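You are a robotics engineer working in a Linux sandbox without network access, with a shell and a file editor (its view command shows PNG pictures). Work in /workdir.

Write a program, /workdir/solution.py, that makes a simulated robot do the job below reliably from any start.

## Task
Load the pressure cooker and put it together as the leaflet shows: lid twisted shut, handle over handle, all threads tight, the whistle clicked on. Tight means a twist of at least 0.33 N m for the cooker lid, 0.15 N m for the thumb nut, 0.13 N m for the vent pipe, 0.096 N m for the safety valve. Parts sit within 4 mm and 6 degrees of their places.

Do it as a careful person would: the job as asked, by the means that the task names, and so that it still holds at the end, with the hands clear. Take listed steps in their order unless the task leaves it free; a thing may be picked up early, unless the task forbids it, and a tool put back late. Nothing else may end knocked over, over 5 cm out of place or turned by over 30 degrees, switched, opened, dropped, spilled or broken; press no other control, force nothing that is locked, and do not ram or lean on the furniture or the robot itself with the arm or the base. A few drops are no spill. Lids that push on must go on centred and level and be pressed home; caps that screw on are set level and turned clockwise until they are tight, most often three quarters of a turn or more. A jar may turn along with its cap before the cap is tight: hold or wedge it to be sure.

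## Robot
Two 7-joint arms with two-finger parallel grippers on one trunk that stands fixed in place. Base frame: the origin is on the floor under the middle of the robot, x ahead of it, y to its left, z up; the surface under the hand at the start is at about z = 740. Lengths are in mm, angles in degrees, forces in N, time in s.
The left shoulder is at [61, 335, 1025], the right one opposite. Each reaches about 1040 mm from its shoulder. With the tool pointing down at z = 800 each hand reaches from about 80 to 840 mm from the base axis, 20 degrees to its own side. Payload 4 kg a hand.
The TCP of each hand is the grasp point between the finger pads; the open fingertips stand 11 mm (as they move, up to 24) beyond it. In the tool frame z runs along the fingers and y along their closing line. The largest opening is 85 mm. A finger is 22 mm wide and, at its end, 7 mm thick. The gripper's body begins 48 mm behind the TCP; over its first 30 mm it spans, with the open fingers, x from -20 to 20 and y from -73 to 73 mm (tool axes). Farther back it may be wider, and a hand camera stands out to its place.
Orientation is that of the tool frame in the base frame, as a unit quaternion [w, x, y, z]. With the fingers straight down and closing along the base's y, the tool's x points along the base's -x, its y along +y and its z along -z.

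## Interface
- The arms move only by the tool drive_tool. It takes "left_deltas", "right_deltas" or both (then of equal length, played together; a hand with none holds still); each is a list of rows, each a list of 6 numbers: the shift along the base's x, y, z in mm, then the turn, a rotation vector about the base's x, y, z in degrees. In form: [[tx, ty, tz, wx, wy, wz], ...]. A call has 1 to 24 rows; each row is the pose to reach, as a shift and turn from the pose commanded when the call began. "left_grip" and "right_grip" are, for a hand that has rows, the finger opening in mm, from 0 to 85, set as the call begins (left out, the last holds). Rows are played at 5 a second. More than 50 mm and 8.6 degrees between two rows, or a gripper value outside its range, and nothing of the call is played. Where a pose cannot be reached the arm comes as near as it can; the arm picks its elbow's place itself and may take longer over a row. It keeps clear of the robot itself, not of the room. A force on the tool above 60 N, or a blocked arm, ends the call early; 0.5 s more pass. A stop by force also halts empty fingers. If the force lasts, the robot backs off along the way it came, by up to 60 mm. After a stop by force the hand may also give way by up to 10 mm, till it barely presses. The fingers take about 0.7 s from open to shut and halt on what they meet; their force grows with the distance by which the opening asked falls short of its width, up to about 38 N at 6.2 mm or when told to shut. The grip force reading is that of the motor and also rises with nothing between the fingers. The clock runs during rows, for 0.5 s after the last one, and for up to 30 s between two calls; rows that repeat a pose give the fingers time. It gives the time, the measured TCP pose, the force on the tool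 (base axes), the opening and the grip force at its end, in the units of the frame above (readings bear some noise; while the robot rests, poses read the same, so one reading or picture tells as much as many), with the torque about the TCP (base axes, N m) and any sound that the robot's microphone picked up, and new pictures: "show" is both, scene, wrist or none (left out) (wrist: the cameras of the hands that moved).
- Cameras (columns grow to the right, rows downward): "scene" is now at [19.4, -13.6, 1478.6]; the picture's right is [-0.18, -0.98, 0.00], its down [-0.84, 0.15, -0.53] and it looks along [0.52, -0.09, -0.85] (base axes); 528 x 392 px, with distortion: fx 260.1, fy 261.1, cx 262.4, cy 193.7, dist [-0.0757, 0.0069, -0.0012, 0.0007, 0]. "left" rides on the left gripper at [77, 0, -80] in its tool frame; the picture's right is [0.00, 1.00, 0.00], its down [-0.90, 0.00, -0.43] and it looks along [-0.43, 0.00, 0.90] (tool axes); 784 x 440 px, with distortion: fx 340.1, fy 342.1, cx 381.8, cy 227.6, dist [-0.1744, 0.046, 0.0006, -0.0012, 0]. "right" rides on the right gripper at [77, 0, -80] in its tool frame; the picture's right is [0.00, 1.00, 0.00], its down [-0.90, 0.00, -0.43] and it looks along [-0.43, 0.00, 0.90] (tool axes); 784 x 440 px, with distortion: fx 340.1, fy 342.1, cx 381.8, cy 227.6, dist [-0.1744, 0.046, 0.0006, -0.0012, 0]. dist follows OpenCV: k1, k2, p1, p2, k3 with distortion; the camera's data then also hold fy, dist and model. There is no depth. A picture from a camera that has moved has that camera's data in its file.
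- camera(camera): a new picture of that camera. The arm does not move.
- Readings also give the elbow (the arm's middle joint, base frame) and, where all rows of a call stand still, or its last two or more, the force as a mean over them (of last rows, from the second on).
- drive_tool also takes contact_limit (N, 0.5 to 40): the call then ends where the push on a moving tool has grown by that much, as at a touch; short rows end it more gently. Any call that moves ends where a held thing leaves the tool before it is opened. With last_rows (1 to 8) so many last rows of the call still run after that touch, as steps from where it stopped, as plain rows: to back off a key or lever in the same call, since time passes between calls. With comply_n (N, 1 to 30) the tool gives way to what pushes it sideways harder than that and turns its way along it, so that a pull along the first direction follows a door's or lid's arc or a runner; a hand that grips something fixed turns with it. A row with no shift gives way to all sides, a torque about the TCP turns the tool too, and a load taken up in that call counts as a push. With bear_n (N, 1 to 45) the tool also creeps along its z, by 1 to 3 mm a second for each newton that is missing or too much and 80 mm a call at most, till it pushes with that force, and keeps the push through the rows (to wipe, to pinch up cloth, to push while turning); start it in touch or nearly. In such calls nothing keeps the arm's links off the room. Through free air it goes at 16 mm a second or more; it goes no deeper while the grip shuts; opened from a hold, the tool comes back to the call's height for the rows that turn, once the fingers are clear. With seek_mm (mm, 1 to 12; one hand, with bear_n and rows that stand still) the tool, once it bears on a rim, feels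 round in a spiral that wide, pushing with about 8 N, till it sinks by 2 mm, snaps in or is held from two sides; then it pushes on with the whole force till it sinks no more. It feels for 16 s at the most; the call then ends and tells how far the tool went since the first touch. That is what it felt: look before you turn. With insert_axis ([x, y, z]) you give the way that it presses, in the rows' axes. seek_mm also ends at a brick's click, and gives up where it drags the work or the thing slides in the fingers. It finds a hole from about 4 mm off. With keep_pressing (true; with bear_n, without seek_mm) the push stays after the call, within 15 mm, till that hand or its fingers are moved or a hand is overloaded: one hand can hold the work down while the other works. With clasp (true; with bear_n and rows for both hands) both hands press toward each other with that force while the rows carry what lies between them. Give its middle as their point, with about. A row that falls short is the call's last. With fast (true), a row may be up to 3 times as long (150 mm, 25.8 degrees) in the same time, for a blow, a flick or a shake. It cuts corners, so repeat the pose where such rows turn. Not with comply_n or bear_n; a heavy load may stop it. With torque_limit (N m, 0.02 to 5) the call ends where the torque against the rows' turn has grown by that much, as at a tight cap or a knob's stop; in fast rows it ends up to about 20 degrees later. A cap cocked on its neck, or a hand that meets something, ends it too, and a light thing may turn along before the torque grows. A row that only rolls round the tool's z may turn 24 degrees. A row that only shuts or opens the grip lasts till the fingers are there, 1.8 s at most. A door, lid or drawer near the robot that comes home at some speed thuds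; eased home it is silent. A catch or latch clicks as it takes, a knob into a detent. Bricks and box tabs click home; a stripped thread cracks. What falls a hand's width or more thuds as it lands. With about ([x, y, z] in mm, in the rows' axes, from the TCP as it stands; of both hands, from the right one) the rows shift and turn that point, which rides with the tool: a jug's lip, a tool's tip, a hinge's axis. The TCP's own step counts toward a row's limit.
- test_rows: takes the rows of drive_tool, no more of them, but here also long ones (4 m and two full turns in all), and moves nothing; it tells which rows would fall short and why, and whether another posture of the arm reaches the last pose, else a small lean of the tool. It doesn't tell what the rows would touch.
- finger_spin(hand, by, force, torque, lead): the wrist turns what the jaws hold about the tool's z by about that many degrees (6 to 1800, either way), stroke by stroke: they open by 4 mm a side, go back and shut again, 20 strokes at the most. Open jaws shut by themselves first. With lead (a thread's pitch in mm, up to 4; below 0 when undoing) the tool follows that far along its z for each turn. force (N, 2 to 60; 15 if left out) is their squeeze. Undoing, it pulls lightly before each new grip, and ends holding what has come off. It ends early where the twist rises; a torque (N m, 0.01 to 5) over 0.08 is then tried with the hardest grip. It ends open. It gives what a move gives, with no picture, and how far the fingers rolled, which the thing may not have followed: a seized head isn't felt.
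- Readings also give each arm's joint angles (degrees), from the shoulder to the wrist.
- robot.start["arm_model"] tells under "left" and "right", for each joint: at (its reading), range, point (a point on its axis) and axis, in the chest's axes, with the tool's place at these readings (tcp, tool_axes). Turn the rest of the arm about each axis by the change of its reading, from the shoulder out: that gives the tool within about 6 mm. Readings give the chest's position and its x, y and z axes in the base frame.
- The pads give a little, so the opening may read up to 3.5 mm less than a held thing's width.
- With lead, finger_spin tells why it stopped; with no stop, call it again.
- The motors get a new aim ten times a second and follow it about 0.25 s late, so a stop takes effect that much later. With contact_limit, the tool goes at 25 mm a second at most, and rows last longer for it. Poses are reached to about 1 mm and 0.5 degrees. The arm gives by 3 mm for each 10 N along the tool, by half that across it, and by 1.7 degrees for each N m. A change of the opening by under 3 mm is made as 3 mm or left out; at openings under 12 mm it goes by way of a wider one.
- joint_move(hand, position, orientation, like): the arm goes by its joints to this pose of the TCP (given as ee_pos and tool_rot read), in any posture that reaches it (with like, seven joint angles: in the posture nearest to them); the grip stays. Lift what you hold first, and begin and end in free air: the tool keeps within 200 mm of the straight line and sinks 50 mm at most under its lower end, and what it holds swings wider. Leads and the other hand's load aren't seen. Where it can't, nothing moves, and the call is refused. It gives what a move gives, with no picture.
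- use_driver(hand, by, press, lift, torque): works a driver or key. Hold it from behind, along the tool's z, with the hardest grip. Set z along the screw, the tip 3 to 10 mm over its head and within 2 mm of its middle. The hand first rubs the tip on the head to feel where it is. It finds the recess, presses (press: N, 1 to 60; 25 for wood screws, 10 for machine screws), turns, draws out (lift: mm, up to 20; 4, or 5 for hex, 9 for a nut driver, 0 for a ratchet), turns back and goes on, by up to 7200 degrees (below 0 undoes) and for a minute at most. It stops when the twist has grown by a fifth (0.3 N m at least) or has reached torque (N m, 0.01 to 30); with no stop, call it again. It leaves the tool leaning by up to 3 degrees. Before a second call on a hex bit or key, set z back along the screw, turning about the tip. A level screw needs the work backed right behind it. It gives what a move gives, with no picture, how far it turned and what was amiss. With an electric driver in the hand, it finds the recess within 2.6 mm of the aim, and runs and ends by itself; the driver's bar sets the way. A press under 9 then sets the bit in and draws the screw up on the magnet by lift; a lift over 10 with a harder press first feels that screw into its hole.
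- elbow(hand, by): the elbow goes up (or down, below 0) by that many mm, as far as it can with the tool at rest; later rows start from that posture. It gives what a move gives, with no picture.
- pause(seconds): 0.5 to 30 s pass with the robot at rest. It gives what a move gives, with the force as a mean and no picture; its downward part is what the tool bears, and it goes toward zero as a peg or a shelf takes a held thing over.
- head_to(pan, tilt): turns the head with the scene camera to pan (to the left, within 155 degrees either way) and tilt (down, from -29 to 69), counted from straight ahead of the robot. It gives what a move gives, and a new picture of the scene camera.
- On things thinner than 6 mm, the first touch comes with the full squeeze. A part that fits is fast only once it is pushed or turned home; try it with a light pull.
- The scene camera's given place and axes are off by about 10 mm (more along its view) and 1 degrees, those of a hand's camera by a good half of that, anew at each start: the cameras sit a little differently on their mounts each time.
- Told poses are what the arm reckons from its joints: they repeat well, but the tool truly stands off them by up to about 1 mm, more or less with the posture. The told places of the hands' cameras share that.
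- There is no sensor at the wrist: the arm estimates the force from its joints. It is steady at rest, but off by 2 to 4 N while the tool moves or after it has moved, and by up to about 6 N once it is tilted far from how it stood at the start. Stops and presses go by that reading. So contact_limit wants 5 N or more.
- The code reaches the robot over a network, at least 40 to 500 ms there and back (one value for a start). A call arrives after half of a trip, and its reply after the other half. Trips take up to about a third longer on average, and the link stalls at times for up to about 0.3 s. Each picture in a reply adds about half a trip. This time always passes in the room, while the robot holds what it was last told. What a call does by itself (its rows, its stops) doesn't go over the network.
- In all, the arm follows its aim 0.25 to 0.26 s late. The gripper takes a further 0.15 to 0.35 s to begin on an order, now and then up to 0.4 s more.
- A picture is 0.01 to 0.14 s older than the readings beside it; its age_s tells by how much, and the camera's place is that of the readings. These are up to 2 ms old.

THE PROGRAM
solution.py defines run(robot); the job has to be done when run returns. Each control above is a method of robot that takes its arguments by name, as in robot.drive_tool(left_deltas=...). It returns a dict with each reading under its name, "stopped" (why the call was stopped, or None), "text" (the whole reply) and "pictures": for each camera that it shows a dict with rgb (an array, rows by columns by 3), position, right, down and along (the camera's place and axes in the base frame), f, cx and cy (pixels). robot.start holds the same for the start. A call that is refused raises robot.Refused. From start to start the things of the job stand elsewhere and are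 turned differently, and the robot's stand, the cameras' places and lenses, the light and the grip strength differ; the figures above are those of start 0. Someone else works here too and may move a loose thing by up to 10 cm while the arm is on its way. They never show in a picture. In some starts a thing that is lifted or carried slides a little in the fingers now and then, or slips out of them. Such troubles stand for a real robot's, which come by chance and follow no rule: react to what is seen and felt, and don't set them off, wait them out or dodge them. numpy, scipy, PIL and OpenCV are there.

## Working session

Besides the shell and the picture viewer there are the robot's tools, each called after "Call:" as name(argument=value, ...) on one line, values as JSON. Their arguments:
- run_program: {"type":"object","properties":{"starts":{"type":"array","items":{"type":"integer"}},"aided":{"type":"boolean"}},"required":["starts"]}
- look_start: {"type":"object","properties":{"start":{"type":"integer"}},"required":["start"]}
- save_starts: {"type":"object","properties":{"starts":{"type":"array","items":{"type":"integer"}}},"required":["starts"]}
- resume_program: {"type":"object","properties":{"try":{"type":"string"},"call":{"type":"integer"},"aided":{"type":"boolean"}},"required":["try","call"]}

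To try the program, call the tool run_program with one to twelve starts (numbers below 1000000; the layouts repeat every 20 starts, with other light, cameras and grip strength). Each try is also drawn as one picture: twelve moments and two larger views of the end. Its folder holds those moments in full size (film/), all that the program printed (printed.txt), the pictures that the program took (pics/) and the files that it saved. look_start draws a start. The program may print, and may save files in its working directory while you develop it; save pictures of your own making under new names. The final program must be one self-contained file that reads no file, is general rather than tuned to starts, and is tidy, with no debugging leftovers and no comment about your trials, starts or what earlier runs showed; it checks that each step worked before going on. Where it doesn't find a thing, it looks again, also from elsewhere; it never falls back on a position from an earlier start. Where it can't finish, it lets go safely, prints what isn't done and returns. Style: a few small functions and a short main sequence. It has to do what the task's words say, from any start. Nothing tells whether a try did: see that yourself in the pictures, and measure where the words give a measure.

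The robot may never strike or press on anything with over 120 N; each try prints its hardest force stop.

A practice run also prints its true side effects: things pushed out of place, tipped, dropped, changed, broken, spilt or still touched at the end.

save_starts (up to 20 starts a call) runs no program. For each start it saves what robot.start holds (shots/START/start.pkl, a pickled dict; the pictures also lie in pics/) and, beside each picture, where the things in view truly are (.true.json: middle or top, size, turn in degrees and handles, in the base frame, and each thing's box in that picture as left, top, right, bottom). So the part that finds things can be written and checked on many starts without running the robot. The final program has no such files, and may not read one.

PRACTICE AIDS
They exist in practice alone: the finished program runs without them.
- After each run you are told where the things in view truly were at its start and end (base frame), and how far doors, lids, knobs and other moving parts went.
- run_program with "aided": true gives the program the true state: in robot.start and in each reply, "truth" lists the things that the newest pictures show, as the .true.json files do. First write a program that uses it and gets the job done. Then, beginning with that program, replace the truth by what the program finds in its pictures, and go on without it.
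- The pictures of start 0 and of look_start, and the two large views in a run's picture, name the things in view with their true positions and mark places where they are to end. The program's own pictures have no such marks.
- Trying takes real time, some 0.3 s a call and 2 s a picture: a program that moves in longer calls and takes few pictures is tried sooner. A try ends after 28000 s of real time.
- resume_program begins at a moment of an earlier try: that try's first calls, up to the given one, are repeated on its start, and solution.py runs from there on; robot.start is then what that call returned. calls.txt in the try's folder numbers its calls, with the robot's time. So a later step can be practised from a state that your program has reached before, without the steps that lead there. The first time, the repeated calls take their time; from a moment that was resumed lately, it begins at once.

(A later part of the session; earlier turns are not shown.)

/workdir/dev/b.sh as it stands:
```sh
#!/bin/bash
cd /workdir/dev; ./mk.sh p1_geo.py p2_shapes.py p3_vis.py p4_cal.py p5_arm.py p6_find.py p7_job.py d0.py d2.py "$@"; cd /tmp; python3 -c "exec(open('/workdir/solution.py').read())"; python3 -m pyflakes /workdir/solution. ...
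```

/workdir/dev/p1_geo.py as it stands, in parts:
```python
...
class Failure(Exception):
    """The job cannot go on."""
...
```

View /tmp/mo3.png

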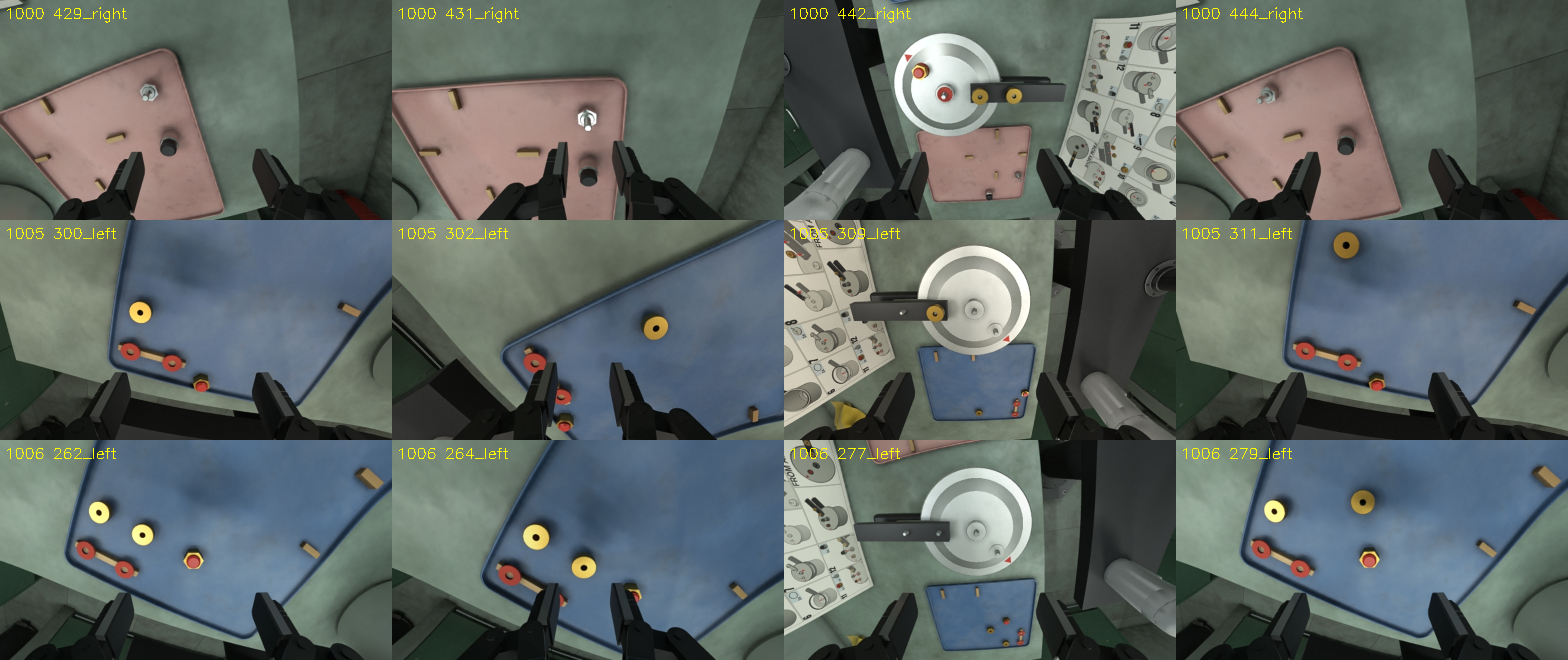

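Call:
run_program(starts=[1012,1013,1014,1015,1016,1017,1018,1019,2340,3451,4567,5673], aided=false)

```text
start 1012: the program ran to its end; ended at 1396 s after 495 calls; force stops 0; side effects: none; picture: runs/060_start1012/film.png
truly, at the start (base frame, mm): pressure cooker middle [663.0, 22.0, 805.0], turned -72.0 degrees; ring trivet middle [539.0, -205.0, 752.0], turned -89.0 degrees; dal pan middle [699.0, -229.0, 765.0], turned -89.0 degrees; rice pan middle [548.0, -363.0, 765.0], turned -89.0 degrees; pan cover middle [551.0, 266.0, 757.0], turned -92.0 degrees; gasket middle [699.0, -229.0, 755.0], turned -89.0 degrees; lid handle middle [726.0, 220.0, 758.0], turned -83.0 degrees; fibre washer middle [525.0, 470.0, 753.0], turned -92.0 degrees; fibre washer middle [524.0, 418.0, 753.0], turned -92.0 degrees; cooker lid middle [708.0, 375.0, 770.0], turned 178.0 degrees; thumb nut middle [578.0, 465.0, 750.0], turned -92.0 degrees; thumb nut middle [577.0, 413.0, 750.0], turned -92.0 degrees; vent pipe middle [754.0, -386.0, 760.0], turned -89.0 degrees; safety valve middle [587.0, 351.0, 752.0], turned 22.0 degrees; whistle weight middle [679.0, -388.0, 761.0], turned -89.0 degrees; cooker lid tray middle [647.0, 345.0, 746.0], turned -92.0 degrees
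truly, at the end (base frame, mm): pressure cooker middle [617.0, 43.0, 805.0], turned -78.0 degrees; lid handle middle [677.0, 59.0, 894.0], turned -77.0 degrees; fibre washer middle [565.0, 33.0, 897.0], turned 104.0 degrees; fibre washer middle [523.0, 59.0, 888.0], turned 104.0 degrees; cooker lid middle [582.0, 36.0, 884.0], turned -77.0 degrees; thumb nut middle [666.0, 56.0, 907.0], turned 121.0 degrees; thumb nut middle [617.0, 45.0, 907.0], turned 163.0 degrees; safety valve middle [523.0, 59.0, 898.0], turned -38.0 degrees; whistle weight middle [565.0, 32.0, 931.0], turned 14.0 degrees; cooker lid tray middle [647.0, 345.0, 746.0], turned -92.0 degrees; cooker pans tray middle [637.0, -283.0, 746.0], turned -89.0 degrees

start 1013: the program ran to its end; ended at 350 s after 204 calls; force stops 1, the hardest at 74 N; side effects: none; picture: runs/060_start1013/film.png
truly, at the start (base frame, mm): pressure cooker middle [523.0, 11.0, 805.0], turned -100.0 degrees; ring trivet middle [437.0, -203.0, 752.0], turned -86.0 degrees; dal pan middle [598.0, -220.0, 765.0], turned -86.0 degrees; rice pan middle [453.0, -361.0, 765.0], turned -86.0 degrees; pan cover middle [440.0, 298.0, 757.0], turned -88.0 degrees; gasket middle [598.0, -220.0, 755.0], turned -86.0 degrees; lid handle middle [594.0, 265.0, 758.0], turned -88.0 degrees; fibre washer middle [402.0, 500.0, 753.0], turned -88.0 degrees; fibre washer middle [404.0, 448.0, 753.0], turned -88.0 degrees; cooker lid middle [590.0, 417.0, 770.0], turned -178.0 degrees; thumb nut middle [455.0, 499.0, 750.0], turned -88.0 degrees; thumb nut middle [457.0, 447.0, 750.0], turned -88.0 degrees; vent pipe middle [660.0, -374.0, 760.0], turned -86.0 degrees; safety valve middle [431.0, 387.0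, 752.0], turned -71.0 degrees; whistle weight middle [585.0, -379.0, 761.0], turned -86.0 degrees; cooker pans tray middle [538.0, -277.0, 746.0], turned -86.0 degrees
truly, at the end (base frame, mm): pressure cooker middle [538.0, -4.0, 805.0], turned -99.0 degrees; dal pan middle [483.0, 5.0, 780.0], turned -81.0 degrees; rice pan middle [453.0, -361.0, 765.0], turned -86.0 degrees; pan cover middle [440.0, 298.0, 757.0], turned -88.0 degrees; gasket middle [598.0, -220.0, 755.0], turned -86.0 degrees; lid handle middle [594.0, 265.0, 758.0], turned -88.0 degrees; fibre washer middle [402.0, 500.0, 753.0], turned -88.0 degrees; fibre washer middle [404.0, 448.0, 753.0], turned -88.0 degrees; cooker lid middle [590.0, 417.0, 770.0], turned -178.0 degrees; thumb nut middle [455.0, 499.0, 750.0], turned -88.0 degrees; thumb nut middle [457.0, 447.0, 750.0], turned -88.0 degrees; vent pipe middle [660.0, -374.0, 760.0], turned -86.0 degrees; safety valve middle [431.0, 387.0, 752.0], turned -71.0 degrees; whistle weight middle [585.0, -379.0, 761.0], turned -86.0 degrees; cooker lid tray middle [530.0, 383.0, 746.0], turned -88.0 degrees; cooker pans tray middle [538.0, -277.0, 746.0], turned -86.0 degrees
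the dal pan does not sit right
the right arm did not get where it was sent
the right arm did not get where it was sent
the dal pan is not to be seen
the dal pan is not to be seen
the dal pan is not to be seen
the dal pan is not to be seen
the dal pan is not to be seen
Stopped, as the dal pan could not be put in place. Not done: cover, lid, washer, washer, thumb nut, thumb nut, safety valve, handle, dal pan, gasket, rice pan, whistle, vent pipe

start 1014: the program ran to its end; ended at 1413 s after 461 calls; force stops 0; side effects: none; picture: runs/060_start1014/film.png
truly, at the start (base frame, mm): pressure cooker middle [667.0, 90.0, 805.0], turned -101.0 degrees; ring trivet middle [539.0, -119.0, 752.0], turned -91.0 degrees; dal pan middle [698.0, -149.0, 765.0], turned -91.0 degrees; rice pan middle [542.0, -277.0, 765.0], turned -91.0 degrees; pan cover middle [544.0, 322.0, 757.0], turned -91.0 degrees; gasket middle [698.0, -149.0, 755.0], turned -91.0 degrees; lid handle middle [696.0, 281.0, 758.0], turned -91.0 degrees; fibre washer middle [516.0, 526.0, 753.0], turned -91.0 degrees; fibre washer middle [515.0, 474.0, 753.0], turned -91.0 degrees; cooker lid middle [699.0, 433.0, 770.0], turned 179.0 degrees; thumb nut middle [569.0, 522.0, 750.0], turned -91.0 degrees; thumb nut middle [568.0, 470.0, 750.0], turned -91.0 degrees; vent pipe middle [747.0, -308.0, 760.0], turned -91.0 degrees; safety valve middle [526.0, 403.0, 752.0], turned 74.0 degrees; whistle weight middle [672.0, -306.0, 761.0], turned -91.0 degrees; cooker lid tray middle [638.0, 402.0, 746.0], turned -91.0 degrees
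truly, at the end (base frame, mm): pressure cooker middle [617.0, 92.0, 805.0], turned -109.0 degrees; lid handle middle [677.0, 76.0, 894.0], turned -107.0 degrees; fibre washer middle [544.0, 153.0, 887.0], turned 73.0 degrees; fibre washer middle [567.0, 109.0, 897.0], turned 73.0 degrees; cooker lid middle [583.0, 104.0, 883.0], turned -107.0 degrees; thumb nut middle [666.0, 78.0, 907.0], turned 89.0 degrees; thumb nut middle [618.0, 93.0, 907.0], turned 131.0 degrees; safety valve middle [545.0, 153.0, 898.0], turned -8.0 degrees; whistle weight middle [566.0, 109.0, 931.0], turned -24.0 degrees; cooker lid tray middle [638.0, 402.0, 746.0], turned -91.0 degrees

start 1015: the program ran to its end; ended at 1450 s after 467 calls; force stops 0; side effects: none; picture: runs/060_start1015/film.png
truly, at the start (base frame, mm): pressure cooker middle [593.0, 34.0, 805.0], turned -81.0 degrees; ring trivet middle [437.0, -222.0, 752.0], turned -85.0 degrees; dal pan middle [599.0, -234.0, 765.0], turned -85.0 degrees; rice pan middle [458.0, -379.0, 765.0], turned -85.0 degrees; pan cover middle [438.0, 245.0, 757.0], turned -92.0 degrees; gasket middle [599.0, -234.0, 755.0], turned -85.0 degrees; lid handle middle [589.0, 201.0, 758.0], turned -92.0 degrees; fibre washer middle [413.0, 449.0, 753.0], turned -92.0 degrees; fibre washer middle [411.0, 397.0, 753.0], turned -92.0 degrees; cooker lid middle [594.0, 353.0, 770.0], turned 178.0 degrees; thumb nut middle [466.0, 444.0, 750.0], turned -92.0 degrees; thumb nut middle [464.0, 392.0, 750.0], turned -92.0 degrees; vent pipe middle [665.0, -387.0, 760.0], turned -85.0 degrees; safety valve middle [464.0, 341.0, 752.0], turned 36.0 degrees; whistle weight middle [590.0, -394.0, 761.0], turned -85.0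 degrees; cooker pans tray middle [540.0, -293.0, 746.0], turned -85.0 degrees
truly, at the end (base frame, mm): pressure cooker middle [597.0, 32.0, 805.0], turned -87.0 degrees; lid handle middle [659.0, 37.0, 894.0], turned -86.0 degrees; fibre washer middle [544.0, 30.0, 897.0], turned 94.0 degrees; fibre washer middle [507.0, 63.0, 887.0], turned 94.0 degrees; cooker lid middle [561.0, 30.0, 883.0], turned -86.0 degrees; thumb nut middle [647.0, 37.0, 907.0], turned 107.0 degrees; thumb nut middle [597.0, 33.0, 907.0], turned 153.0 degrees; safety valve middle [507.0, 63.0, 898.0], turned -48.0 degrees; whistle weight middle [543.0, 29.0, 931.0], turned 10.0 degrees; cooker lid tray middle [533.0, 323.0, 746.0], turned -92.0 degrees; cooker pans tray middle [540.0, -293.0, 746.0], turned -85.0 degrees
the fingers met something at the rice pan

start 1016: the program ran to its end; ended at 1315 s after 448 calls; force stops 0; side effects: none; picture: runs/060_start1016/film.png
truly, at the start (base frame, mm): pressure cooker middle [556.0, 4.0, 805.0], turned -104.0 degrees; ring trivet middle [452.0, -214.0, 752.0], turned -90.0 degrees; dal pan middle [612.0, -241.0, 765.0], turned -90.0 degrees; rice pan middle [458.0, -372.0, 765.0], turned -90.0 degrees; pan cover middle [467.0, 245.0, 757.0], turned -84.0 degrees; gasket middle [612.0, -241.0, 755.0], turned -90.0 degrees; lid handle middle [703.0, 222.0, 758.0], turned 105.0 degrees; fibre washer middle [413.0, 443.0, 753.0], turned -84.0 degrees; fibre washer middle [419.0, 391.0, 753.0], turned -84.0 degrees; cooker lid middle [607.0, 375.0, 770.0], turned -174.0 degrees; thumb nut middle [466.0, 446.0, 750.0], turned -84.0 degrees; thumb nut middle [472.0, 394.0, 750.0], turned -84.0 degrees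; vent pipe middle [663.0, -399.0, 760.0], turned -90.0 degrees; safety valve middle [440.0, 339.0, 752.0], turned -84.0 degrees; whistle weight middle [588.0, -399.0, 761.0], turned -90.0 degrees; cooker pans tray middle [548.0, -294.0, 746.0], turned -90.0 degrees
truly, at the end (base frame, mm): pressure cooker middle [555.0, 4.0, 805.0], turned -106.0 degrees; lid handle middle [614.0, -14.0, 894.0], turned -106.0 degrees; fibre washer middle [503.0, 18.0, 897.0], turned 74.0 degrees; fibre washer middle [481.0, 62.0, 887.0], turned 73.0 degrees; cooker lid middle [521.0, 14.0, 883.0], turned -106.0 degrees; thumb nut middle [555.0, 4.0, 907.0], turned 91.0 degrees; thumb nut middle [603.0, -10.0, 907.0], turned 132.0 degrees; safety valve middle [481.0, 63.0, 898.0], turned 132.0 degrees; whistle weight middle [503.0, 19.0, 931.0], turned -17.0 degrees; cooker lid tray middle [551.0, 337.0, 746.0], turned -84.0 degrees; cooker pans tray middle [548.0, -294.0, 746.0], turned -90.0 degrees

start 1017: the program ran to its end; ended at 1407 s after 464 calls; force stops 0; side effects: none; picture: runs/060_start1017/film.png
truly, at the start (base frame, mm): pressure cooker middle [510.0, -5.0, 805.0], turned -97.0 degrees; ring trivet middle [386.0, -216.0, 752.0], turned -91.0 degrees; dal pan middle [546.0, -245.0, 765.0], turned -91.0 degrees; rice pan middle [390.0, -374.0, 765.0], turned -91.0 degrees; pan cover middle [398.0, 221.0, 757.0], turned -88.0 degrees; gasket middle [546.0, -245.0, 755.0], turned -91.0 degrees; lid handle middle [553.0, 190.0, 758.0], turned -88.0 degrees; fibre washer middle [358.0, 423.0, 753.0], turned -88.0 degrees; fibre washer middle [360.0, 371.0, 753.0], turned -88.0 degrees; cooker lid middle [547.0, 342.0, 770.0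], turned -178.0 degrees; thumb nut middle [411.0, 422.0, 750.0], turned -88.0 degrees; thumb nut middle [413.0, 370.0, 750.0], turned -88.0 degrees; vent pipe middle [594.0, -404.0, 760.0], turned -91.0 degrees; safety valve middle [406.0, 329.0, 752.0], turned 41.0 degrees; whistle weight middle [519.0, -403.0, 761.0], turned -91.0 degrees; cooker pans tray middle [481.0, -297.0, 746.0], turned -91.0 degrees
truly, at the end (base frame, mm): pressure cooker middle [513.0, -7.0, 805.0], turned -104.0 degrees; lid handle middle [574.0, -20.0, 894.0], turned -103.0 degrees; fibre washer middle [461.0, 6.0, 897.0], turned 78.0 degrees; fibre washer middle [435.0, 47.0, 887.0], turned 77.0 degrees; cooker lid middle [478.0, 2.0, 883.0], turned -102.0 degrees; thumb nut middle [514.0, -6.0, 907.0], turned 93.0 degrees; thumb nut middle [562.0, -17.0, 907.0], turned 117.0 degrees; safety valve middle [435.0, 48.0, 898.0], turned -64.0 degrees; whistle weight middle [461.0, 5.0, 931.0], turned 9.0 degrees; cooker lid tray middle [488.0, 307.0, 746.0], turned -88.0 degrees; cooker pans tray middle [481.0, -297.0, 746.0], turned -91.0 degrees

start 1018: the program ran to its end; ended at 1361 s after 486 calls; force stops 0; side effects: none; picture: runs/060_start1018/film.png
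truly, at the start (base frame, mm): pressure cooker middle [524.0, -8.0, 805.0], turned -77.0 degrees; ring trivet middle [431.0, -227.0, 752.0], turned -91.0 degrees; dal pan middle [591.0, -257.0, 765.0], turned -91.0 degrees; rice pan middle [435.0, -386.0, 765.0], turned -91.0 degrees; pan cover middle [471.0, 238.0, 757.0], turned -82.0 degrees; gasket middle [591.0, -257.0, 755.0], turned -91.0 degrees; lid handle middle [653.0, 176.0, 746.0], turned -83.0 degrees; fibre washer middle [411.0, 434.0, 753.0], turned -82.0 degrees; fibre washer middle [418.0, 383.0, 753.0], turned -82.0 degrees; cooker lid middle [607.0, 372.0, 770.0], turned -172.0 degrees; thumb nut middle [464.0, 439.0, 750.0], turned -82.0 degrees; thumb nut middle [471.0, 387.0, 750.0], turned -82.0 degrees; vent pipe middle [639.0, -416.0, 760.0], turned -91.0 degrees; safety valve middle [377.0, 310.0, 748.0], turned 70.0 degrees; whistle weight middle [564.0, -415.0, 761.0], turned -91.0 degrees; cooker pans tray middle [526.0, -309.0, 746.0], turned -91.0 degrees
truly, at the end (base frame, mm): pressure cooker middle [527.0, -11.0, 805.0], turned -84.0 degrees; lid handle middle [588.0, -2.0, 894.0], turned -83.0 degrees; fibre washer middle [435.0, 15.0, 887.0], turned 98.0 degrees; fibre washer middle [474.0, -17.0, 897.0], turned 98.0 degrees; cooker lid middle [491.0, -15.0, 883.0], turned -83.0 degrees; thumb nut middle [576.0, -4.0, 907.0], turned 114.0 degrees; thumb nut middle [527.0, -10.0, 907.0], turned -170.0 degrees; safety valve middle [435.0, 15.0, 898.0], turned -45.0 degrees; whistle weight middle [473.0, -17.0, 931.0], turned 26.0 degrees; cooker pans tray middle [526.0, -309.0, 746.0], turned -91.0 degrees; cooker lid tray middle [552.0, 332.0, 746.0], turned -82.0 degrees
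the handle lay against the tray's rim

start 1019: the program ran to its end; ended at 1368 s after 469 calls; force stops 0; side effects: none; picture: runs/060_start1019/film.png
truly, at the start (base frame, mm): pressure cooker middle [485.0, -16.0, 805.0], turned -76.0 degrees; ring trivet middle [350.0, -264.0, 752.0], turned -82.0 degrees; dal pan middle [513.0, -268.0, 765.0], turned -82.0 degrees; rice pan middle [379.0, -420.0, 765.0], turned -82.0 degrees; pan cover middle [332.0, 239.0, 757.0], turned -90.0 degrees; gasket middle [513.0, -268.0, 755.0], turned -82.0 degrees; lid handle middle [545.0, 188.0, 758.0], turned 102.0 degrees; fibre washer middle [300.0, 442.0, 753.0], turned -90.0 degrees; fibre washer middle [300.0, 390.0, 753.0], turned -90.0 degrees; cooker lid middle [485.0, 353.0, 770.0], turned 180.0 degrees; thumb nut middle [353.0, 439.0, 750.0], turned -90.0 degrees; thumb nut middle [353.0, 387.0, 750.0], turned -90.0 degrees; vent pipe middle [586.0, -417.0, 760.0], turned -82.0 degrees; safety valve middle [316.0, 326.0, 752.0], turned -90.0 degrees; whistle weight middle [512.0, -428.0, 761.0], turned -82.0 degrees; cooker pans tray middle [457.0, -330.0, 746.0], turned -82.0 degrees
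truly, at the end (base frame, mm): pressure cooker middle [486.0, -19.0, 805.0], turned -81.0 degrees; lid handle middle [547.0, -4.0, 894.0], turned -78.0 degrees; fibre washer middle [434.0, -27.0, 897.0], turned 102.0 degrees; fibre washer middle [393.0, 1.0, 888.0], turned 101.0 degrees; cooker lid middle [451.0, -24.0, 884.0], turned -79.0 degrees; thumb nut middle [535.0, -8.0, 907.0], turned -171.0 degrees; thumb nut middle [486.0, -17.0, 907.0], turned 162.0 degrees; safety valve middle [393.0, 2.0, 898.0], turned -161.0 degrees; whistle weight middle [433.0, -27.0, 931.0], turned 33.0 degrees; cooker lid tray middle [425.0, 321.0, 746.0], turned -90.0 degrees; cooker pans tray middle [457.0, -330.0, 746.0], turned -82.0 degrees
the thumb nut is not where it was

start 2340: the program ran to its end; ended at 1299 s after 455 calls; force stops 0; side effects: none; picture: runs/060_start2340/film.png
truly, at the start (base frame, mm): pressure cooker middle [465.0, -88.0, 805.0], turned -88.0 degrees; ring trivet middle [353.0, -303.0, 752.0], turned -91.0 degrees; dal pan middle [512.0, -334.0, 765.0], turned -91.0 degrees; rice pan middle [355.0, -461.0, 765.0], turned -91.0 degrees; pan cover middle [354.0, 150.0, 757.0], turned -86.0 degrees; gasket middle [512.0, -334.0, 755.0], turned -91.0 degrees; lid handle middle [618.0, 110.0, 757.0], turned 104.0 degrees; fibre washer middle [309.0, 351.0, 753.0], turned -86.0 degrees; fibre washer middle [312.0, 299.0, 753.0], turned -86.0 degrees; cooker lid middle [499.0, 274.0, 770.0], turned -176.0 degrees; thumb nut middle [362.0, 351.0, 750.0], turned -86.0 degrees; thumb nut middle [365.0, 299.0, 750.0], turned -86.0 degrees; vent pipe middle [559.0, -494.0, 760.0], turned -91.0 degrees; safety valve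 middle [331.0, 246.0, 752.0], turned -86.0 degrees; whistle weight middle [484.0, -492.0, 761.0], turned -91.0 degrees; cooker pans tray middle [447.0, -386.0, 746.0], turned -91.0 degrees
truly, at the end (base frame, mm): pressure cooker middle [465.0, -89.0, 805.0], turned -92.0 degrees; lid handle middle [528.0, -91.0, 894.0], turned -91.0 degrees; fibre washer middle [379.0, -51.0, 887.0], turned -93.0 degrees; fibre washer middle [412.0, -87.0, 897.0], turned -92.0 degrees; cooker lid middle [429.0, -88.0, 883.0], turned -92.0 degrees; thumb nut middle [515.0, -90.0, 907.0], turned -167.0 degrees; thumb nut middle [465.0, -89.0, 907.0], turned -178.0 degrees; safety valve middle [378.0, -50.0, 898.0], turned -174.0 degrees; whistle weight middle [411.0, -87.0, 931.0], turned 21.0 degrees; cooker pans tray middle [447.0, -386.0, 746.0], turned -91.0 degrees; cooker lid tray middle [441.0, 238.0, 746.0], turned -86.0 degrees
the thumb nut is not where it was

start 3451: the program ran to its end; ended at 471 s after 261 calls; force stops 0; side effects: none; picture: runs/060_start3451/film.png
truly, at the start (base frame, mm): pressure cooker middle [588.0, -120.0, 805.0], turned -93.0 degrees; ring trivet middle [448.0, -358.0, 752.0], turned -87.0 degrees; dal pan middle [609.0, -378.0, 765.0], turned -87.0 degrees; rice pan middle [461.0, -516.0, 765.0], turned -87.0 degrees; pan cover middle [453.0, 165.0, 757.0], turned -88.0 degrees; gasket middle [609.0, -378.0, 755.0], turned -87.0 degrees; lid handle middle [671.0, 105.0, 758.0], turned -92.0 degrees; fibre washer middle [415.0, 367.0, 753.0], turned -88.0 degrees; fibre washer middle [417.0, 315.0, 753.0], turned -88.0 degrees; cooker lid middle [603.0, 284.0, 770.0], turned -178.0 degrees; thumb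 nut middle [468.0, 366.0, 750.0], turned -88.0 degrees; thumb nut middle [470.0, 314.0, 750.0], turned -88.0 degrees; vent pipe middle [667.0, -534.0, 760.0], turned -87.0 degrees; safety valve middle [466.0, 255.0, 752.0], turned 135.0 degrees; whistle weight middle [592.0, -537.0, 761.0], turned -87.0 degrees; cooker lid tray middle [544.0, 250.0, 746.0], turned -88.0 degrees
truly, at the end (base frame, mm): pressure cooker middle [527.0, -70.0, 805.0], turned -92.0 degrees; ring trivet middle [473.0, -70.0, 752.0], turned -13.0 degrees; dal pan middle [609.0, -378.0, 765.0], turned -87.0 degrees; rice pan middle [461.0, -516.0, 765.0], turned -87.0 degrees; pan cover middle [453.0, 165.0, 757.0], turned -88.0 degrees; gasket middle [609.0, -378.0, 755.0], turned -87.0 degrees; lid handle middle [671.0, 105.0, 758.0], turned -92.0 degrees; fibre washer middle [415.0, 367.0, 753.0], turned -88.0 degrees; fibre washer middle [417.0, 315.0, 753.0], turned -88.0 degrees; cooker lid middle [603.0, 284.0, 770.0], turned -178.0 degrees; thumb nut middle [468.0, 366.0, 750.0], turned -88.0 degrees; thumb nut middle [470.0, 314.0, 750.0], turned -88.0 degrees; vent pipe middle [667.0, -534.0, 760.0], turned -87.0 degrees; safety valve middle [466.0, 255.0, 752.0], turned 135.0 degrees; whistle weight middle [592.0, -537.0, 761.0], turned -87.0 degrees; cooker pans tray middle [548.0, -434.0, 746.0], turned -87.0 degrees
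the trivet slipped from the fingers
the trivet is not to be seen
the trivet is not to be seen
the trivet is not to be seen
the trivet is not to be seen
the trivet is not to be seen
the trivet is not to be seen
the trivet is not to be seen
Stopped, as the trivet could not be put in place. Not done: cover, lid, washer, washer, thumb nut, thumb nut, safety valve, handle, dal pan, gasket, rice pan, trivet, whistle, vent pipe

start 4567: the program ran to its end; ended at 1415 s after 487 calls; force stops 0; side effects: none; picture: runs/060_start4567/film.png
truly, at the start (base frame, mm): pressure cooker middle [563.0, -78.0, 805.0], turned -94.0 degrees; ring trivet middle [435.0, -312.0, 752.0], turned -87.0 degrees; dal pan middle [596.0, -332.0, 765.0], turned -87.0 degrees; rice pan middle [448.0, -470.0, 765.0], turned -87.0 degrees; pan cover middle [439.0, 130.0, 757.0], turned -95.0 degrees; gasket middle [596.0, -332.0, 755.0], turned -87.0 degrees; lid handle middle [705.0, 59.0, 756.0], turned 83.0 degrees; fibre washer middle [426.0, 335.0, 753.0], turned -95.0 degrees; fibre washer middle [421.0, 283.0, 753.0], turned -95.0 degrees; cooker lid middle [602.0, 230.0, 770.0], turned 175.0 degrees; thumb nut middle [478.0, 327.0, 750.0], turned -95.0 degrees; thumb nut middle [473.0, 275.0, 750.0], turned -95.0 degrees; vent pipe middle [654.0, -488.0, 760.0], turned -87.0 degrees; safety valve middle [469.0, 229.0, 752.0], turned -118.0 degrees; whistle weight middle [579.0, -491.0, 761.0], turned -87.0 degrees; cooker pans tray middle [534.0, -388.0, 746.0], turned -87.0 degrees
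truly, at the end (base frame, mm): pressure cooker middle [539.0, -61.0, 805.0], turned -99.0 degrees; lid handle middle [600.0, -70.0, 894.0], turned -98.0 degrees; fibre washer middle [457.0, -12.0, 887.0], turned 80.0 degrees; fibre washer middle [485.0, -52.0, 897.0], turned -100.0 degrees; cooker lid middle [503.0, -55.0, 883.0], turned -99.0 degrees; thumb nut middle [588.0, -68.0, 907.0], turned 95.0 degrees; thumb nut middle [539.0, -61.0, 907.0], turned -174.0 degrees; safety valve middle [457.0, -12.0, 898.0], turned 179.0 degrees; whistle weight middle [485.0, -52.0, 931.0], turned 12.0 degrees; cooker pans tray middle [534.0, -388.0, 746.0], turned -87.0 degrees; cooker lid tray middle [539.0, 203.0, 746.0], turned -95.0 degrees

start 5673: the program ran to its end; ended at 1519 s after 474 calls; force stops 0; side effects: none; picture: runs/060_start5673/film.png
truly, at the start (base frame, mm): pressure cooker middle [523.0, 11.0, 805.0], turned -100.0 degrees; ring trivet middle [437.0, -204.0, 752.0], turned -86.0 degrees; dal pan middle [598.0, -220.0, 765.0], turned -86.0 degrees; rice pan middle [453.0, -361.0, 765.0], turned -86.0 degrees; pan cover middle [440.0, 298.0, 757.0], turned -88.0 degrees; gasket middle [598.0, -220.0, 755.0], turned -86.0 degrees; lid handle middle [594.0, 264.0, 758.0], turned -88.0 degrees; fibre washer middle [402.0, 500.0, 753.0], turned -88.0 degrees; fibre washer middle [404.0, 448.0, 753.0], turned -88.0 degrees; cooker lid middle [590.0, 416.0, 770.0], turned -178.0 degrees; thumb nut middle [455.0, 498.0, 750.0], turned -88.0 degrees; thumb nut middle [457.0, 446.0, 750.0], turned -88.0 degrees; vent pipe middle [659.0, -374.0, 760.0], turned -86.0 degrees; safety valve middle [431.0, 387.0, 752.0],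 turned -71.0 degrees; whistle weight middle [585.0, -379.0, 761.0], turned -86.0 degrees; cooker lid tray middle [531.0, 383.0, 746.0], turned -88.0 degrees
truly, at the end (base frame, mm): pressure cooker middle [525.0, 9.0, 805.0], turned -105.0 degrees; lid handle middle [585.0, -8.0, 894.0], turned -106.0 degrees; fibre washer middle [450.0, 66.0, 887.0], turned 75.0 degrees; fibre washer middle [473.0, 23.0, 897.0], turned 75.0 degrees; cooker lid middle [490.0, 19.0, 883.0], turned -105.0 degrees; thumb nut middle [573.0, -4.0, 907.0], turned 89.0 degrees; thumb nut middle [525.0, 9.0, 907.0], turned 132.0 degrees; safety valve middle [450.0, 67.0, 898.0], turned 173.0 degrees; whistle weight middle [473.0, 23.0, 931.0], turned -10.0 degrees; cooker lid tray middle [531.0, 383.0, 746.0], turned -88.0 degrees; cooker pans tray middle [538.0, -277.0, 746.0], turned -86.0 degrees
the fingers met something at the rice pan
```

```bash
cd /workdir/runs; cp /workdir/solution.py /workdir/dev/final_060.py; for s in 1013 3451; do ls 060_start$s/pics/*.png | xargs -n1 basename | sed 's/.png//' | tr '\n' ' ' | cut -c 200-760; echo; done; sed -n '36,110p' 060_start1013/calls.txt | awk '{printf "%s:%s:%s ", $1, $2, substr($4,1,3)}'; echo; sed -n '50,100p' 060_start3451/calls.txt | awk '{printf "%s:%s:%s ", $1, $2, substr($4,1,3)}'
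```

```text
t 051_right 053_right 061_right 063_right 077_right 080_right 082_right 091_right 094_right 110_right 112_right 115_right 119_right 122_right 124_right 132_right 134_right 136_right 147_right 149_right 152_right 154_right 156_right 158_right 161_right 163_right 170_left 172_left 174_left 176_left 179_left 181_left 188_right 190_right 192_right 194_right 196_right 199_right 205_left 207_left 210_left 212_left 214_left 216_left 223_right 225_right 227_right 229_right 232_right 234_right 

61_right 064_right 067_right 070_right 072_right 082_right 084_right 099_right 101_right 103_right 106_right 108_right 111_right 113_right 115_right 118_right 120_right 128_left 130_left 133_left 135_left 137_left 139_left 142_left 144_left 146_left 149_left 151_left 158_right 160_right 162_right 164_right 166_right 169_right 171_right 173_right 176_right 178_right 180_right 188_left 190_left 192_left 194_left 197_left 199_left 201_left 203_left 205_left 208_left 210_left 216_right 218_right 221_right 223_right 225_right 227_right 229_right 232_right 234_

36:77.3:dri 37:77.4:cam 38:85.0:dri 39:85.1:cam 40:88.0:dri 41:88.1:cam 42:89.6:dri 43:91.0:dri 44:92.4:dri 45:93.5:dri 46:98.1:dri 47:98.2:cam 48:99.8:dri 49:99.9:cam 50:101.2:dri 51:105.1:dri 52:106.0:dri 53:106.8:dri 54:107.6:dri 55:109.2:dri 56:110.4:dri 57:111.9:dri 58:113.1:dri 59:114.6:dri 60:116.6:dri 61:116.7:cam 62:119.9:dri 63:120.0:cam 64:121.9:dri 65:122.0:cam 66:123.5:dri 67:124.3:dri 68:125.1:dri 69:126.7:dri 70:128.1:dri 71:129.1:dri 72:133.1:dri 73:133.1:cam 74:134.7:dri 75:134.8:cam 76:137.3:dri 77:140.1:dri 78:141.1:dri 79:141.8:dri 80:143.6:dri 81:144.8:dri 82:146.0:dri 83:148.0:dri 84:149.2:dri 85:150.4:dri 86:151.6:dri 87:153.3:dri 88:155.3:dri 89:155.4:cam 90:156.8:dri 91:156.9:cam 92:158.4:dri 93:158.5:cam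 94:159.6:dri 95:162.9:dri 96:166.5:dri 97:166.6:cam 98:168.8:dri 99:168.9:cam 100:170.9:dri 101:170.9:cam 102:172.4:dri 103:173.3:dri 104:175.3:dri 105:179.8:joi 106:180.6:dri 107:183.6:dri 108:183.6:cam 109:185.9:dri 110:186.0:cam 
50:98.0:cam 51:103.5:dri 52:103.6:cam 53:111.8:dri 54:111.8:cam 55:114.2:dri 56:114.2:cam 57:115.8:dri 58:116.5:dri 59:117.3:dri 60:118.7:dri 61:119.9:dri 62:120.8:dri 63:125.2:dri 64:125.3:cam 65:126.9:dri 66:126.9:cam 67:128.6:dri 68:132.1:dri 69:133.1:dri 70:133.8:dri 71:134.6:dri 72:136.1:dri 73:137.1:dri 74:139.6:dri 75:144.1:joi 76:144.9:dri 77:148.0:dri 78:148.1:cam 79:152.0:dri 80:152.0:cam 81:154.8:dri 82:154.9:cam 83:158.3:dri 84:158.3:cam 85:162.7:dri 86:162.8:cam 87:167.0:dri 88:167.1:cam 89:171.0:dri 90:171.1:cam 91:175.4:dri 92:175.5:cam 93:179.4:dri 94:179.5:cam 95:184.4:dri 96:184.5:cam 97:187.0:dri 98:191.8:joi 99:192.5:dri 100:193.5:dri 
```

```bash
cat > /tmp/mo3.py <<'EOF'
import cv2, numpy as np, sys
d = sys.argv[1]; fs = sys.argv[2:]
import glob
ims = []
for f in fs:
    p = glob.glob(f'/workdir/runs/{d}/pics/{int(f):03d}_*.png')[0]
    im = cv2.resize(cv2.imread(p), (523, 293), interpolation=cv2.INTER_AREA)
    cv2.putText(im, f, (4, 18), 0, .6, (0, 255, 255), 2); ims.append(im)
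while len(ims) % 3: ims.append(0 * ims[0])
cv2.imwrite('/tmp/mo3.png', np.vstack([np.hstack(ims[i:i + 3]) for i in range(0, len(ims), 3)]))
EOF
python3 /tmp/mo3.py 060_start1013 77 82 91 94 110 112 115 119 122 124 132 134
```

```text
(no output)
```

View /tmp/mo3.png

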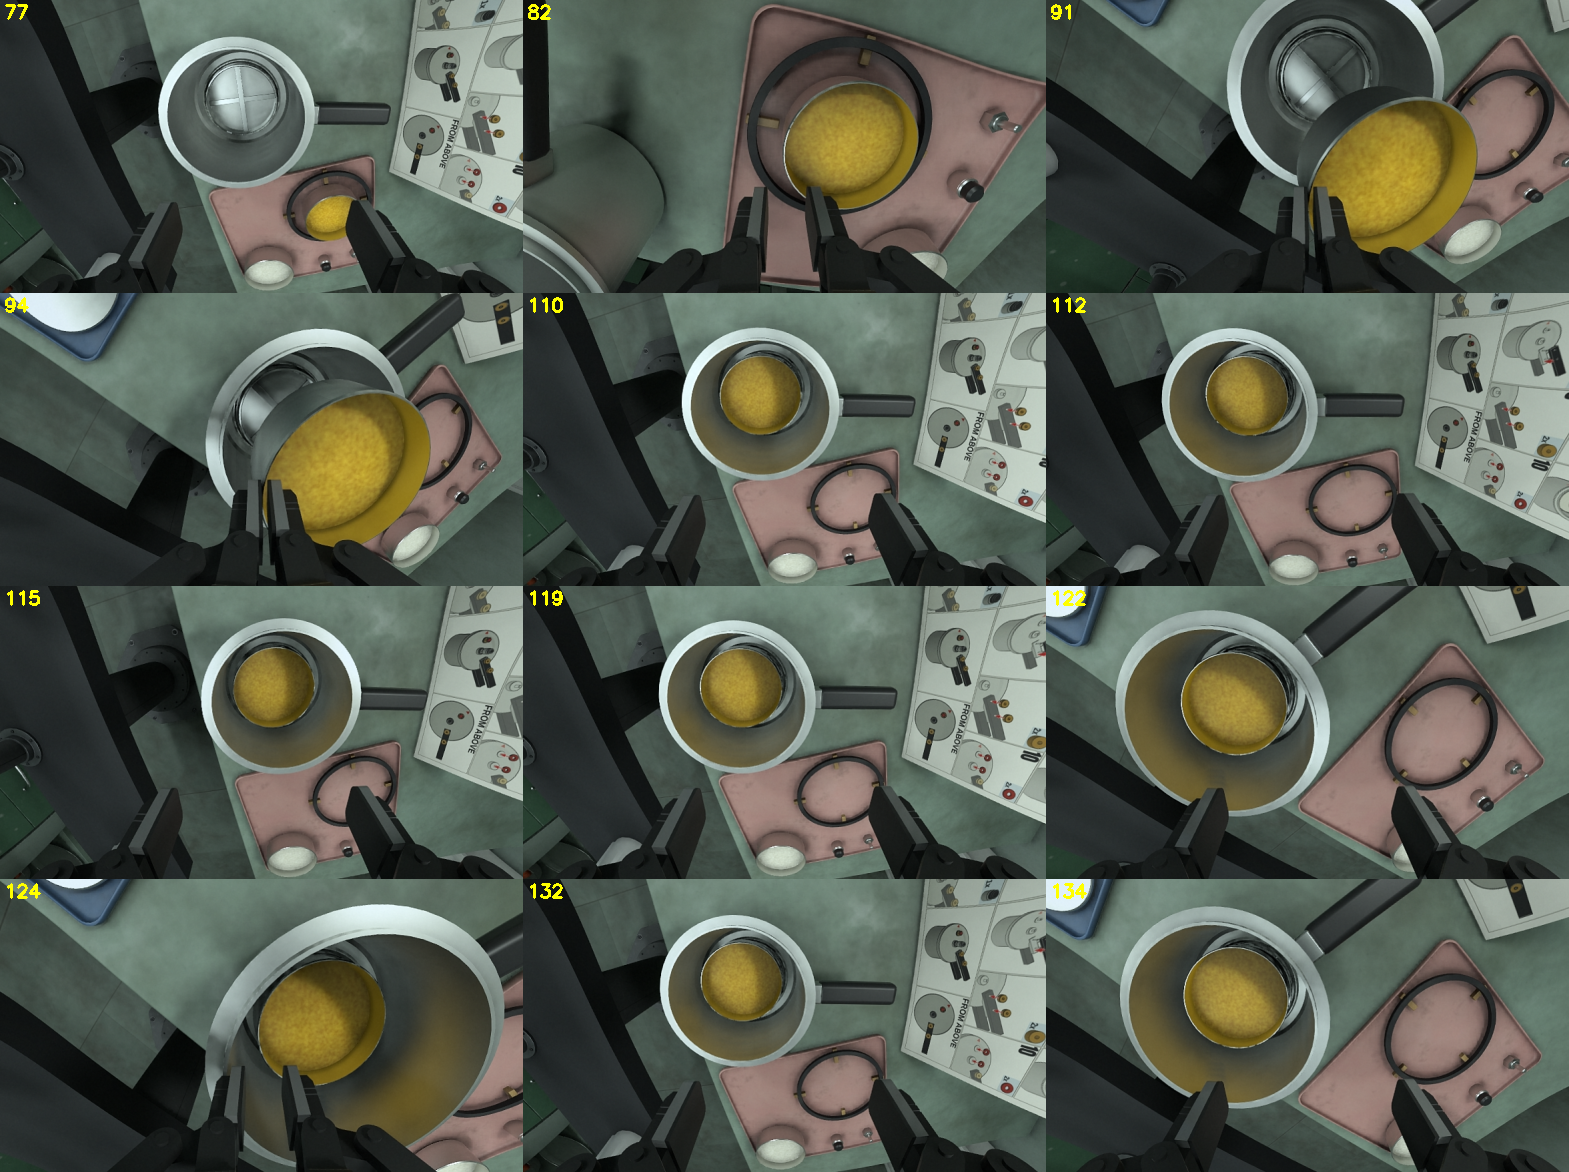

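```bash
python3 /tmp/mo3.py 060_start3451 72 82 84 99 101 103; cd /workdir/dev; cat prac_load.py; cat mkprac.py; cat h.py; cat t2.py
```

```text
def run(robot):
    G['r'] = robot = Spy(robot)
    pot = Part('pot', POT, 30, 12, [], TABLE)
    pot.stack = np.eye(4)
    trivet = Part('trivet', TRIVET, 20, 3.6, around(90, -53.5, 30, 45))
    dal = Part('dal pan', DAL, 20, 4.3, around(15, -53.5, 54))
    rice = Part('rice pan', RICE, 20, 4.3, around(15, -53.5, 54))
    gasket = Part('gasket', GASKET, 24, 8.8, around(90, -82.6, 24, 45), 752)
    things = [dal, gasket, rice, trivet]
    left, right = Arm(robot, 'left', pot, things), Arm(robot, 'right', pot, things)
    left.other, right.other = right, left
    inject = (-2.5, -2.5, 2)[int(np.asarray(robot.start['pictures']['scene']['rgb']).sum()) % 3]
    log('inject', inject)
    left.park(); right.park()
    get_bearings(right)
    find_tray(right, list(things))
    fit(right, trivet, load, 4, 22, 2.5, 3)
    way = pose(rz=right.easy_yaw(pot.pose) - yaw(pot.pose))[:2, 1]
    pot.stack = pose(*inject * way) @ pot.stack
    fit(right, dal, load, 16, 14, 2.5, 3.6)
    fit(right, rice, load, 54, 2, .9, 0)
# mkprac.py body.py run [run ...] -> prac.py with the calibration of these runs; prints the call before the first nut
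import sys,re
exec(open('/workdir/dev/h.py').read())
D={}
for run in sys.argv[2:]:
    run,_,call=run.partition(':')
    call=int(call or re.search(r'== thumb nut #(\d+)',open(f'/workdir/runs/{run}/dev.txt').read()).group(1)); M={};TR={}
    for n in vnums(run):
        d=pickle.load(open(f'/workdir/runs/{run}/v{n:04d}.pkl','rb')); M[d['arm']]=d['mount'].tolist()
        for t in d['truth']:
            if n<=call: TR[t['name']]=t
            if n<60 and t['name'] in('cooker lid','ring trivet') and t['centre'][2]<775: TR['0'+t['name']]=t
            if 'tray' in t['name']: TR[t['name']]=t
    clock=float(open(f'/workdir/runs/{run}/calls.txt').read().split('\n')[call-1].split()[1])
    D[clock]=(M,{k:{a:v[a] for a in('name','centre','yaw','tilt','foot_top_z','size')} for k,v in TR.items() if 'tray' in k or 'cooker' in k or k[0]=='0'}); print(run,call,clock)
open('/workdir/dev/prac.py','w').write(f'''
PRAC={D!r}
def setup(robot, things):
    MOUNTS, TR = PRAC[min(PRAC, key=lambda c: abs(c - robot.start['clock']))]
    G['r'] = robot = Spy(robot)
    pot = Part('pot', HANDLED_POT, 30, 12, [], TABLE); pot.pose = level(tpose(TR['cooker lid']), TABLE)
    left, right = Arm(robot, 'left', pot, things), Arm(robot, 'right', pot, things)
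    left.other, right.other = right, left
    for arm, tray, free in ((left, 'cooker lid tray', '0cooker lid'), (right, 'cooker pans tray', '0ring trivet')):
        arm.mount = np.array(MOUNTS[arm.name]); arm.tray = level(tpose(TR[tray]), TABLE)
        arm.free = level(tpose(TR[free]), TRAY, 110 * arm.side)
    return robot, pot, left, right
'''+open(sys.argv[1]).read())
import pickle,time,sys,os
for f in ('p1_geo','p2_shapes','p3_vis','p4_cal','p5_arm','p6_find'): exec(open(f'/workdir/dev/{f}.py').read())
np.set_printoptions(precision=1, suppress=True, linewidth=200)
SH={'pressure cooker':POT,'ring trivet':TRIVET,'dal pan':DAL,'rice pan':RICE,'pan cover':COVER,'gasket':GASKET,'cooker lid':LID,'lid handle':HANDLE,'thumb nut':NUT,'fibre washer':WASHER,'safety valve':VALVE,'vent pipe':VENT,'whistle weight':WHISTLE}
def tpose(t):
    n=t['name']; a=t['yaw']+90; z=t['foot_top_z'][0]
    if n=='lid handle': z=t['centre'][2]-6
    return pose(*t['centre'][:2],z,rz=a)@pose({'pressure cooker':-53.5,'cooker lid':-18,'lid handle':-12}.get(n,0))
def oldmount(h,s):
    f=f'/workdir/dev/mount_{h}{s}.pkl'
    return pose(*pickle.load(open(f,'rb'))) if os.path.exists(f) else None
def load(f,mount):
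    p,t=pickle.load(open('/workdir/runs/'+f+'.pkl','rb'))
    v=View(p,mount); P,R=p['tcp']; H=np.eye(4); H[:3,:3]=R@FLIP; H[:3,3]=P; v.hand=H; v.hide_fingers(H,p['width'])
    return v,t
def draw(v,items,sc=2,crop=None,mask=True):
    im=v.lens['rgb'][...,::-1].copy()
    if mask: im[(cv2.morphologyEx(v.free,cv2.MORPH_GRADIENT,np.ones((2,2),np.uint8))>0)]=(255,0,255)
    im=cv2.resize(im,None,fx=sc,fy=sc,interpolation=cv2.INTER_CUBIC)
    for sh,T in items:
        pts=v.trace(sh,T,2)[0]
        for p in (v.project(apply(T,pts))+.5)*sc-.5: cv2.circle(im,tuple(np.round(p*16).astype(int)),14,(0,255,0),-1,cv2.LINE_AA,4)
    if crop is not None:
        c=(v.project(crop[0])*sc).astype(np.float32); im=cv2.getRectSubPix(im,crop[1],tuple(c))
    return im
def sheet(ims,cols,name='a'):
    while len(ims)%cols: ims.append(ims[0]*0)
    cv2.imwrite(f'/workdir/pics/{name}.png',np.vstack([np.hstack(ims[i:i+cols]) for i in range(0,len(ims),cols)]))
import glob
def vload(run,n,mount=None,tint=None):
    d=pickle.load(open(glob.glob(f'/workdir/runs/{run}/v{n:04d}.pkl')[0],'rb'))
    lens=dict(d['lens'],rgb=cv2.imdecode(d['png'],1)); v=View(lens,d['mount'] if mount is None else mount, d.get('tint',1.) if tint is None else tint); v.hide_fingers(d['hand'],d['width']); v.d=d; v.hand=d['hand']
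    return v
def vnums(run): return sorted(int(f[-8:-4]) for f in glob.glob(f'/workdir/runs/{run}/v*.pkl'))
def vtruth(v,name): return [tpose(t) for t in v.d['truth'] if t['name']==name]
exec(open('h.py').read())
import re,sys
def last_truth(run):
    out={}
    for n in vnums(run):
        if n>200: break
        d=pickle.load(open(f'/workdir/runs/{run}/v{n:04d}.pkl','rb'))
        t={x['name']:x for x in d['truth']}
        if 'pressure cooker' not in t: continue
        P=tpose(t['pressure cooker'])
        ins={k:np.array(t[k]['centre'])-P[:3,3] for k in ('ring trivet','dal pan','rice pan','pan cover') if k in t and norm(np.array(t[k]['centre'][:2])-P[:2,3])<10}
        zs={'ring trivet':12,'dal pan':37,'rice pan':75,'pan cover':105}
        for k,v in ins.items():
            if v[2]<zs[k]+5: out.setdefault(k,[]).append(np.r_[v-[0,0,zs[k]],t[k]['tilt']])
        far=P[:2,3]-[61,-335]
    return out,P
R=[]
for run in sorted(r.split('/')[-1] for p in sys.argv[1:] for r in glob.glob('/workdir/runs/'+p+'_start*')):
    o,P=last_truth(run)
    if 'dal pan' not in o: continue
    b=np.degrees(np.arctan2(P[1,3]+335,P[0,3]-61))+180
    M=pose(rz=-b)[:2,:2]
    row=[np.r_[M@np.mean(o[k],0)[:2],np.mean(o[k],0)[2:]] if k in o else np.full(4,np.nan) for k in ('ring trivet','dal pan','rice pan','pan cover')]
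    R.append(row); print(run[:3],run[9:].rjust(3),*row)
R=np.array(R); print(np.nanmean(R,0)); print(np.nanstd(R,0)); print('max xy',np.nanmax(norm(R[...,:2],axis=2),0)); print('rel',np.nanmean(np.diff(R,axis=1),0),np.nanmax(norm(np.diff(R,axis=1)[...,:2],axis=2),0))
```

View /tmp/mo3.png

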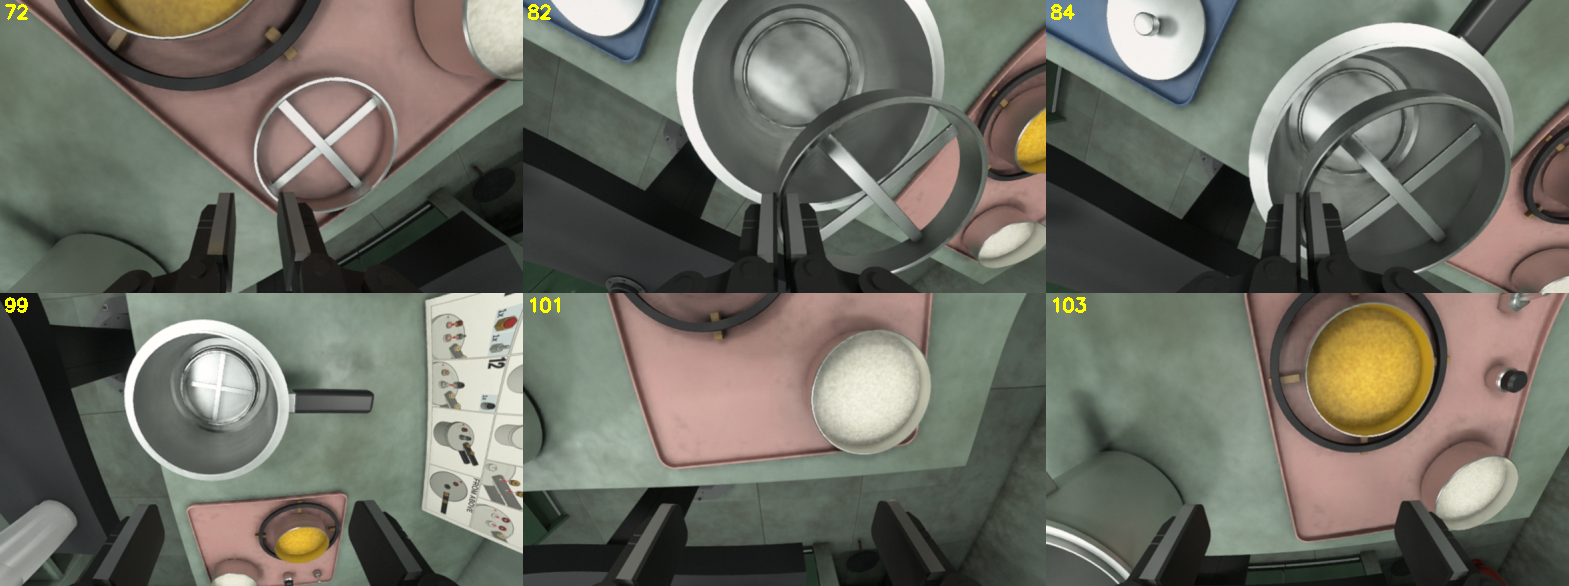

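```bash
cd /workdir/dev; cat > prac_stop.py <<'EOF'

_fit2 = fit
def fit(arm, part, *a):
    if part.name == 'cover': raise Failure('practice ends here')
    _fit2(arm, part, *a)
EOF
./b.sh prac_stop.py; cat lg.sh
```

```text
#!/bin/bash
# lg.sh run from to hand
python3 - "$@" <<'P'
import sys,re
run,a,b,h=sys.argv[1],int(sys.argv[2]),int(sys.argv[3]),sys.argv[4]
for blk in re.split(r'^(?=#\d+ )',open(f'/workdir/runs/{run}/log.txt').read(),flags=re.M)[1:]:
    n=int(blk.split()[0][1:])
    if a<=n<=b:
        L=blk.split('\n'); g=lambda k:next((l.split(': ',1)[1] for l in L if l.startswith(f'{h}_{k}')),'')
        ex=[l[:110] for l in L[1:] if l and not l.startswith(('clock','left','right','chest','head','taken'))]
        print(L[0].replace(h+'_','').replace("'",'').replace('drive_tool ','')[:130],'|',g('ee_pos'),'F',g('contact_force'),'T',g('torque'),'w',g('gripper_width'),*ex)
P
```

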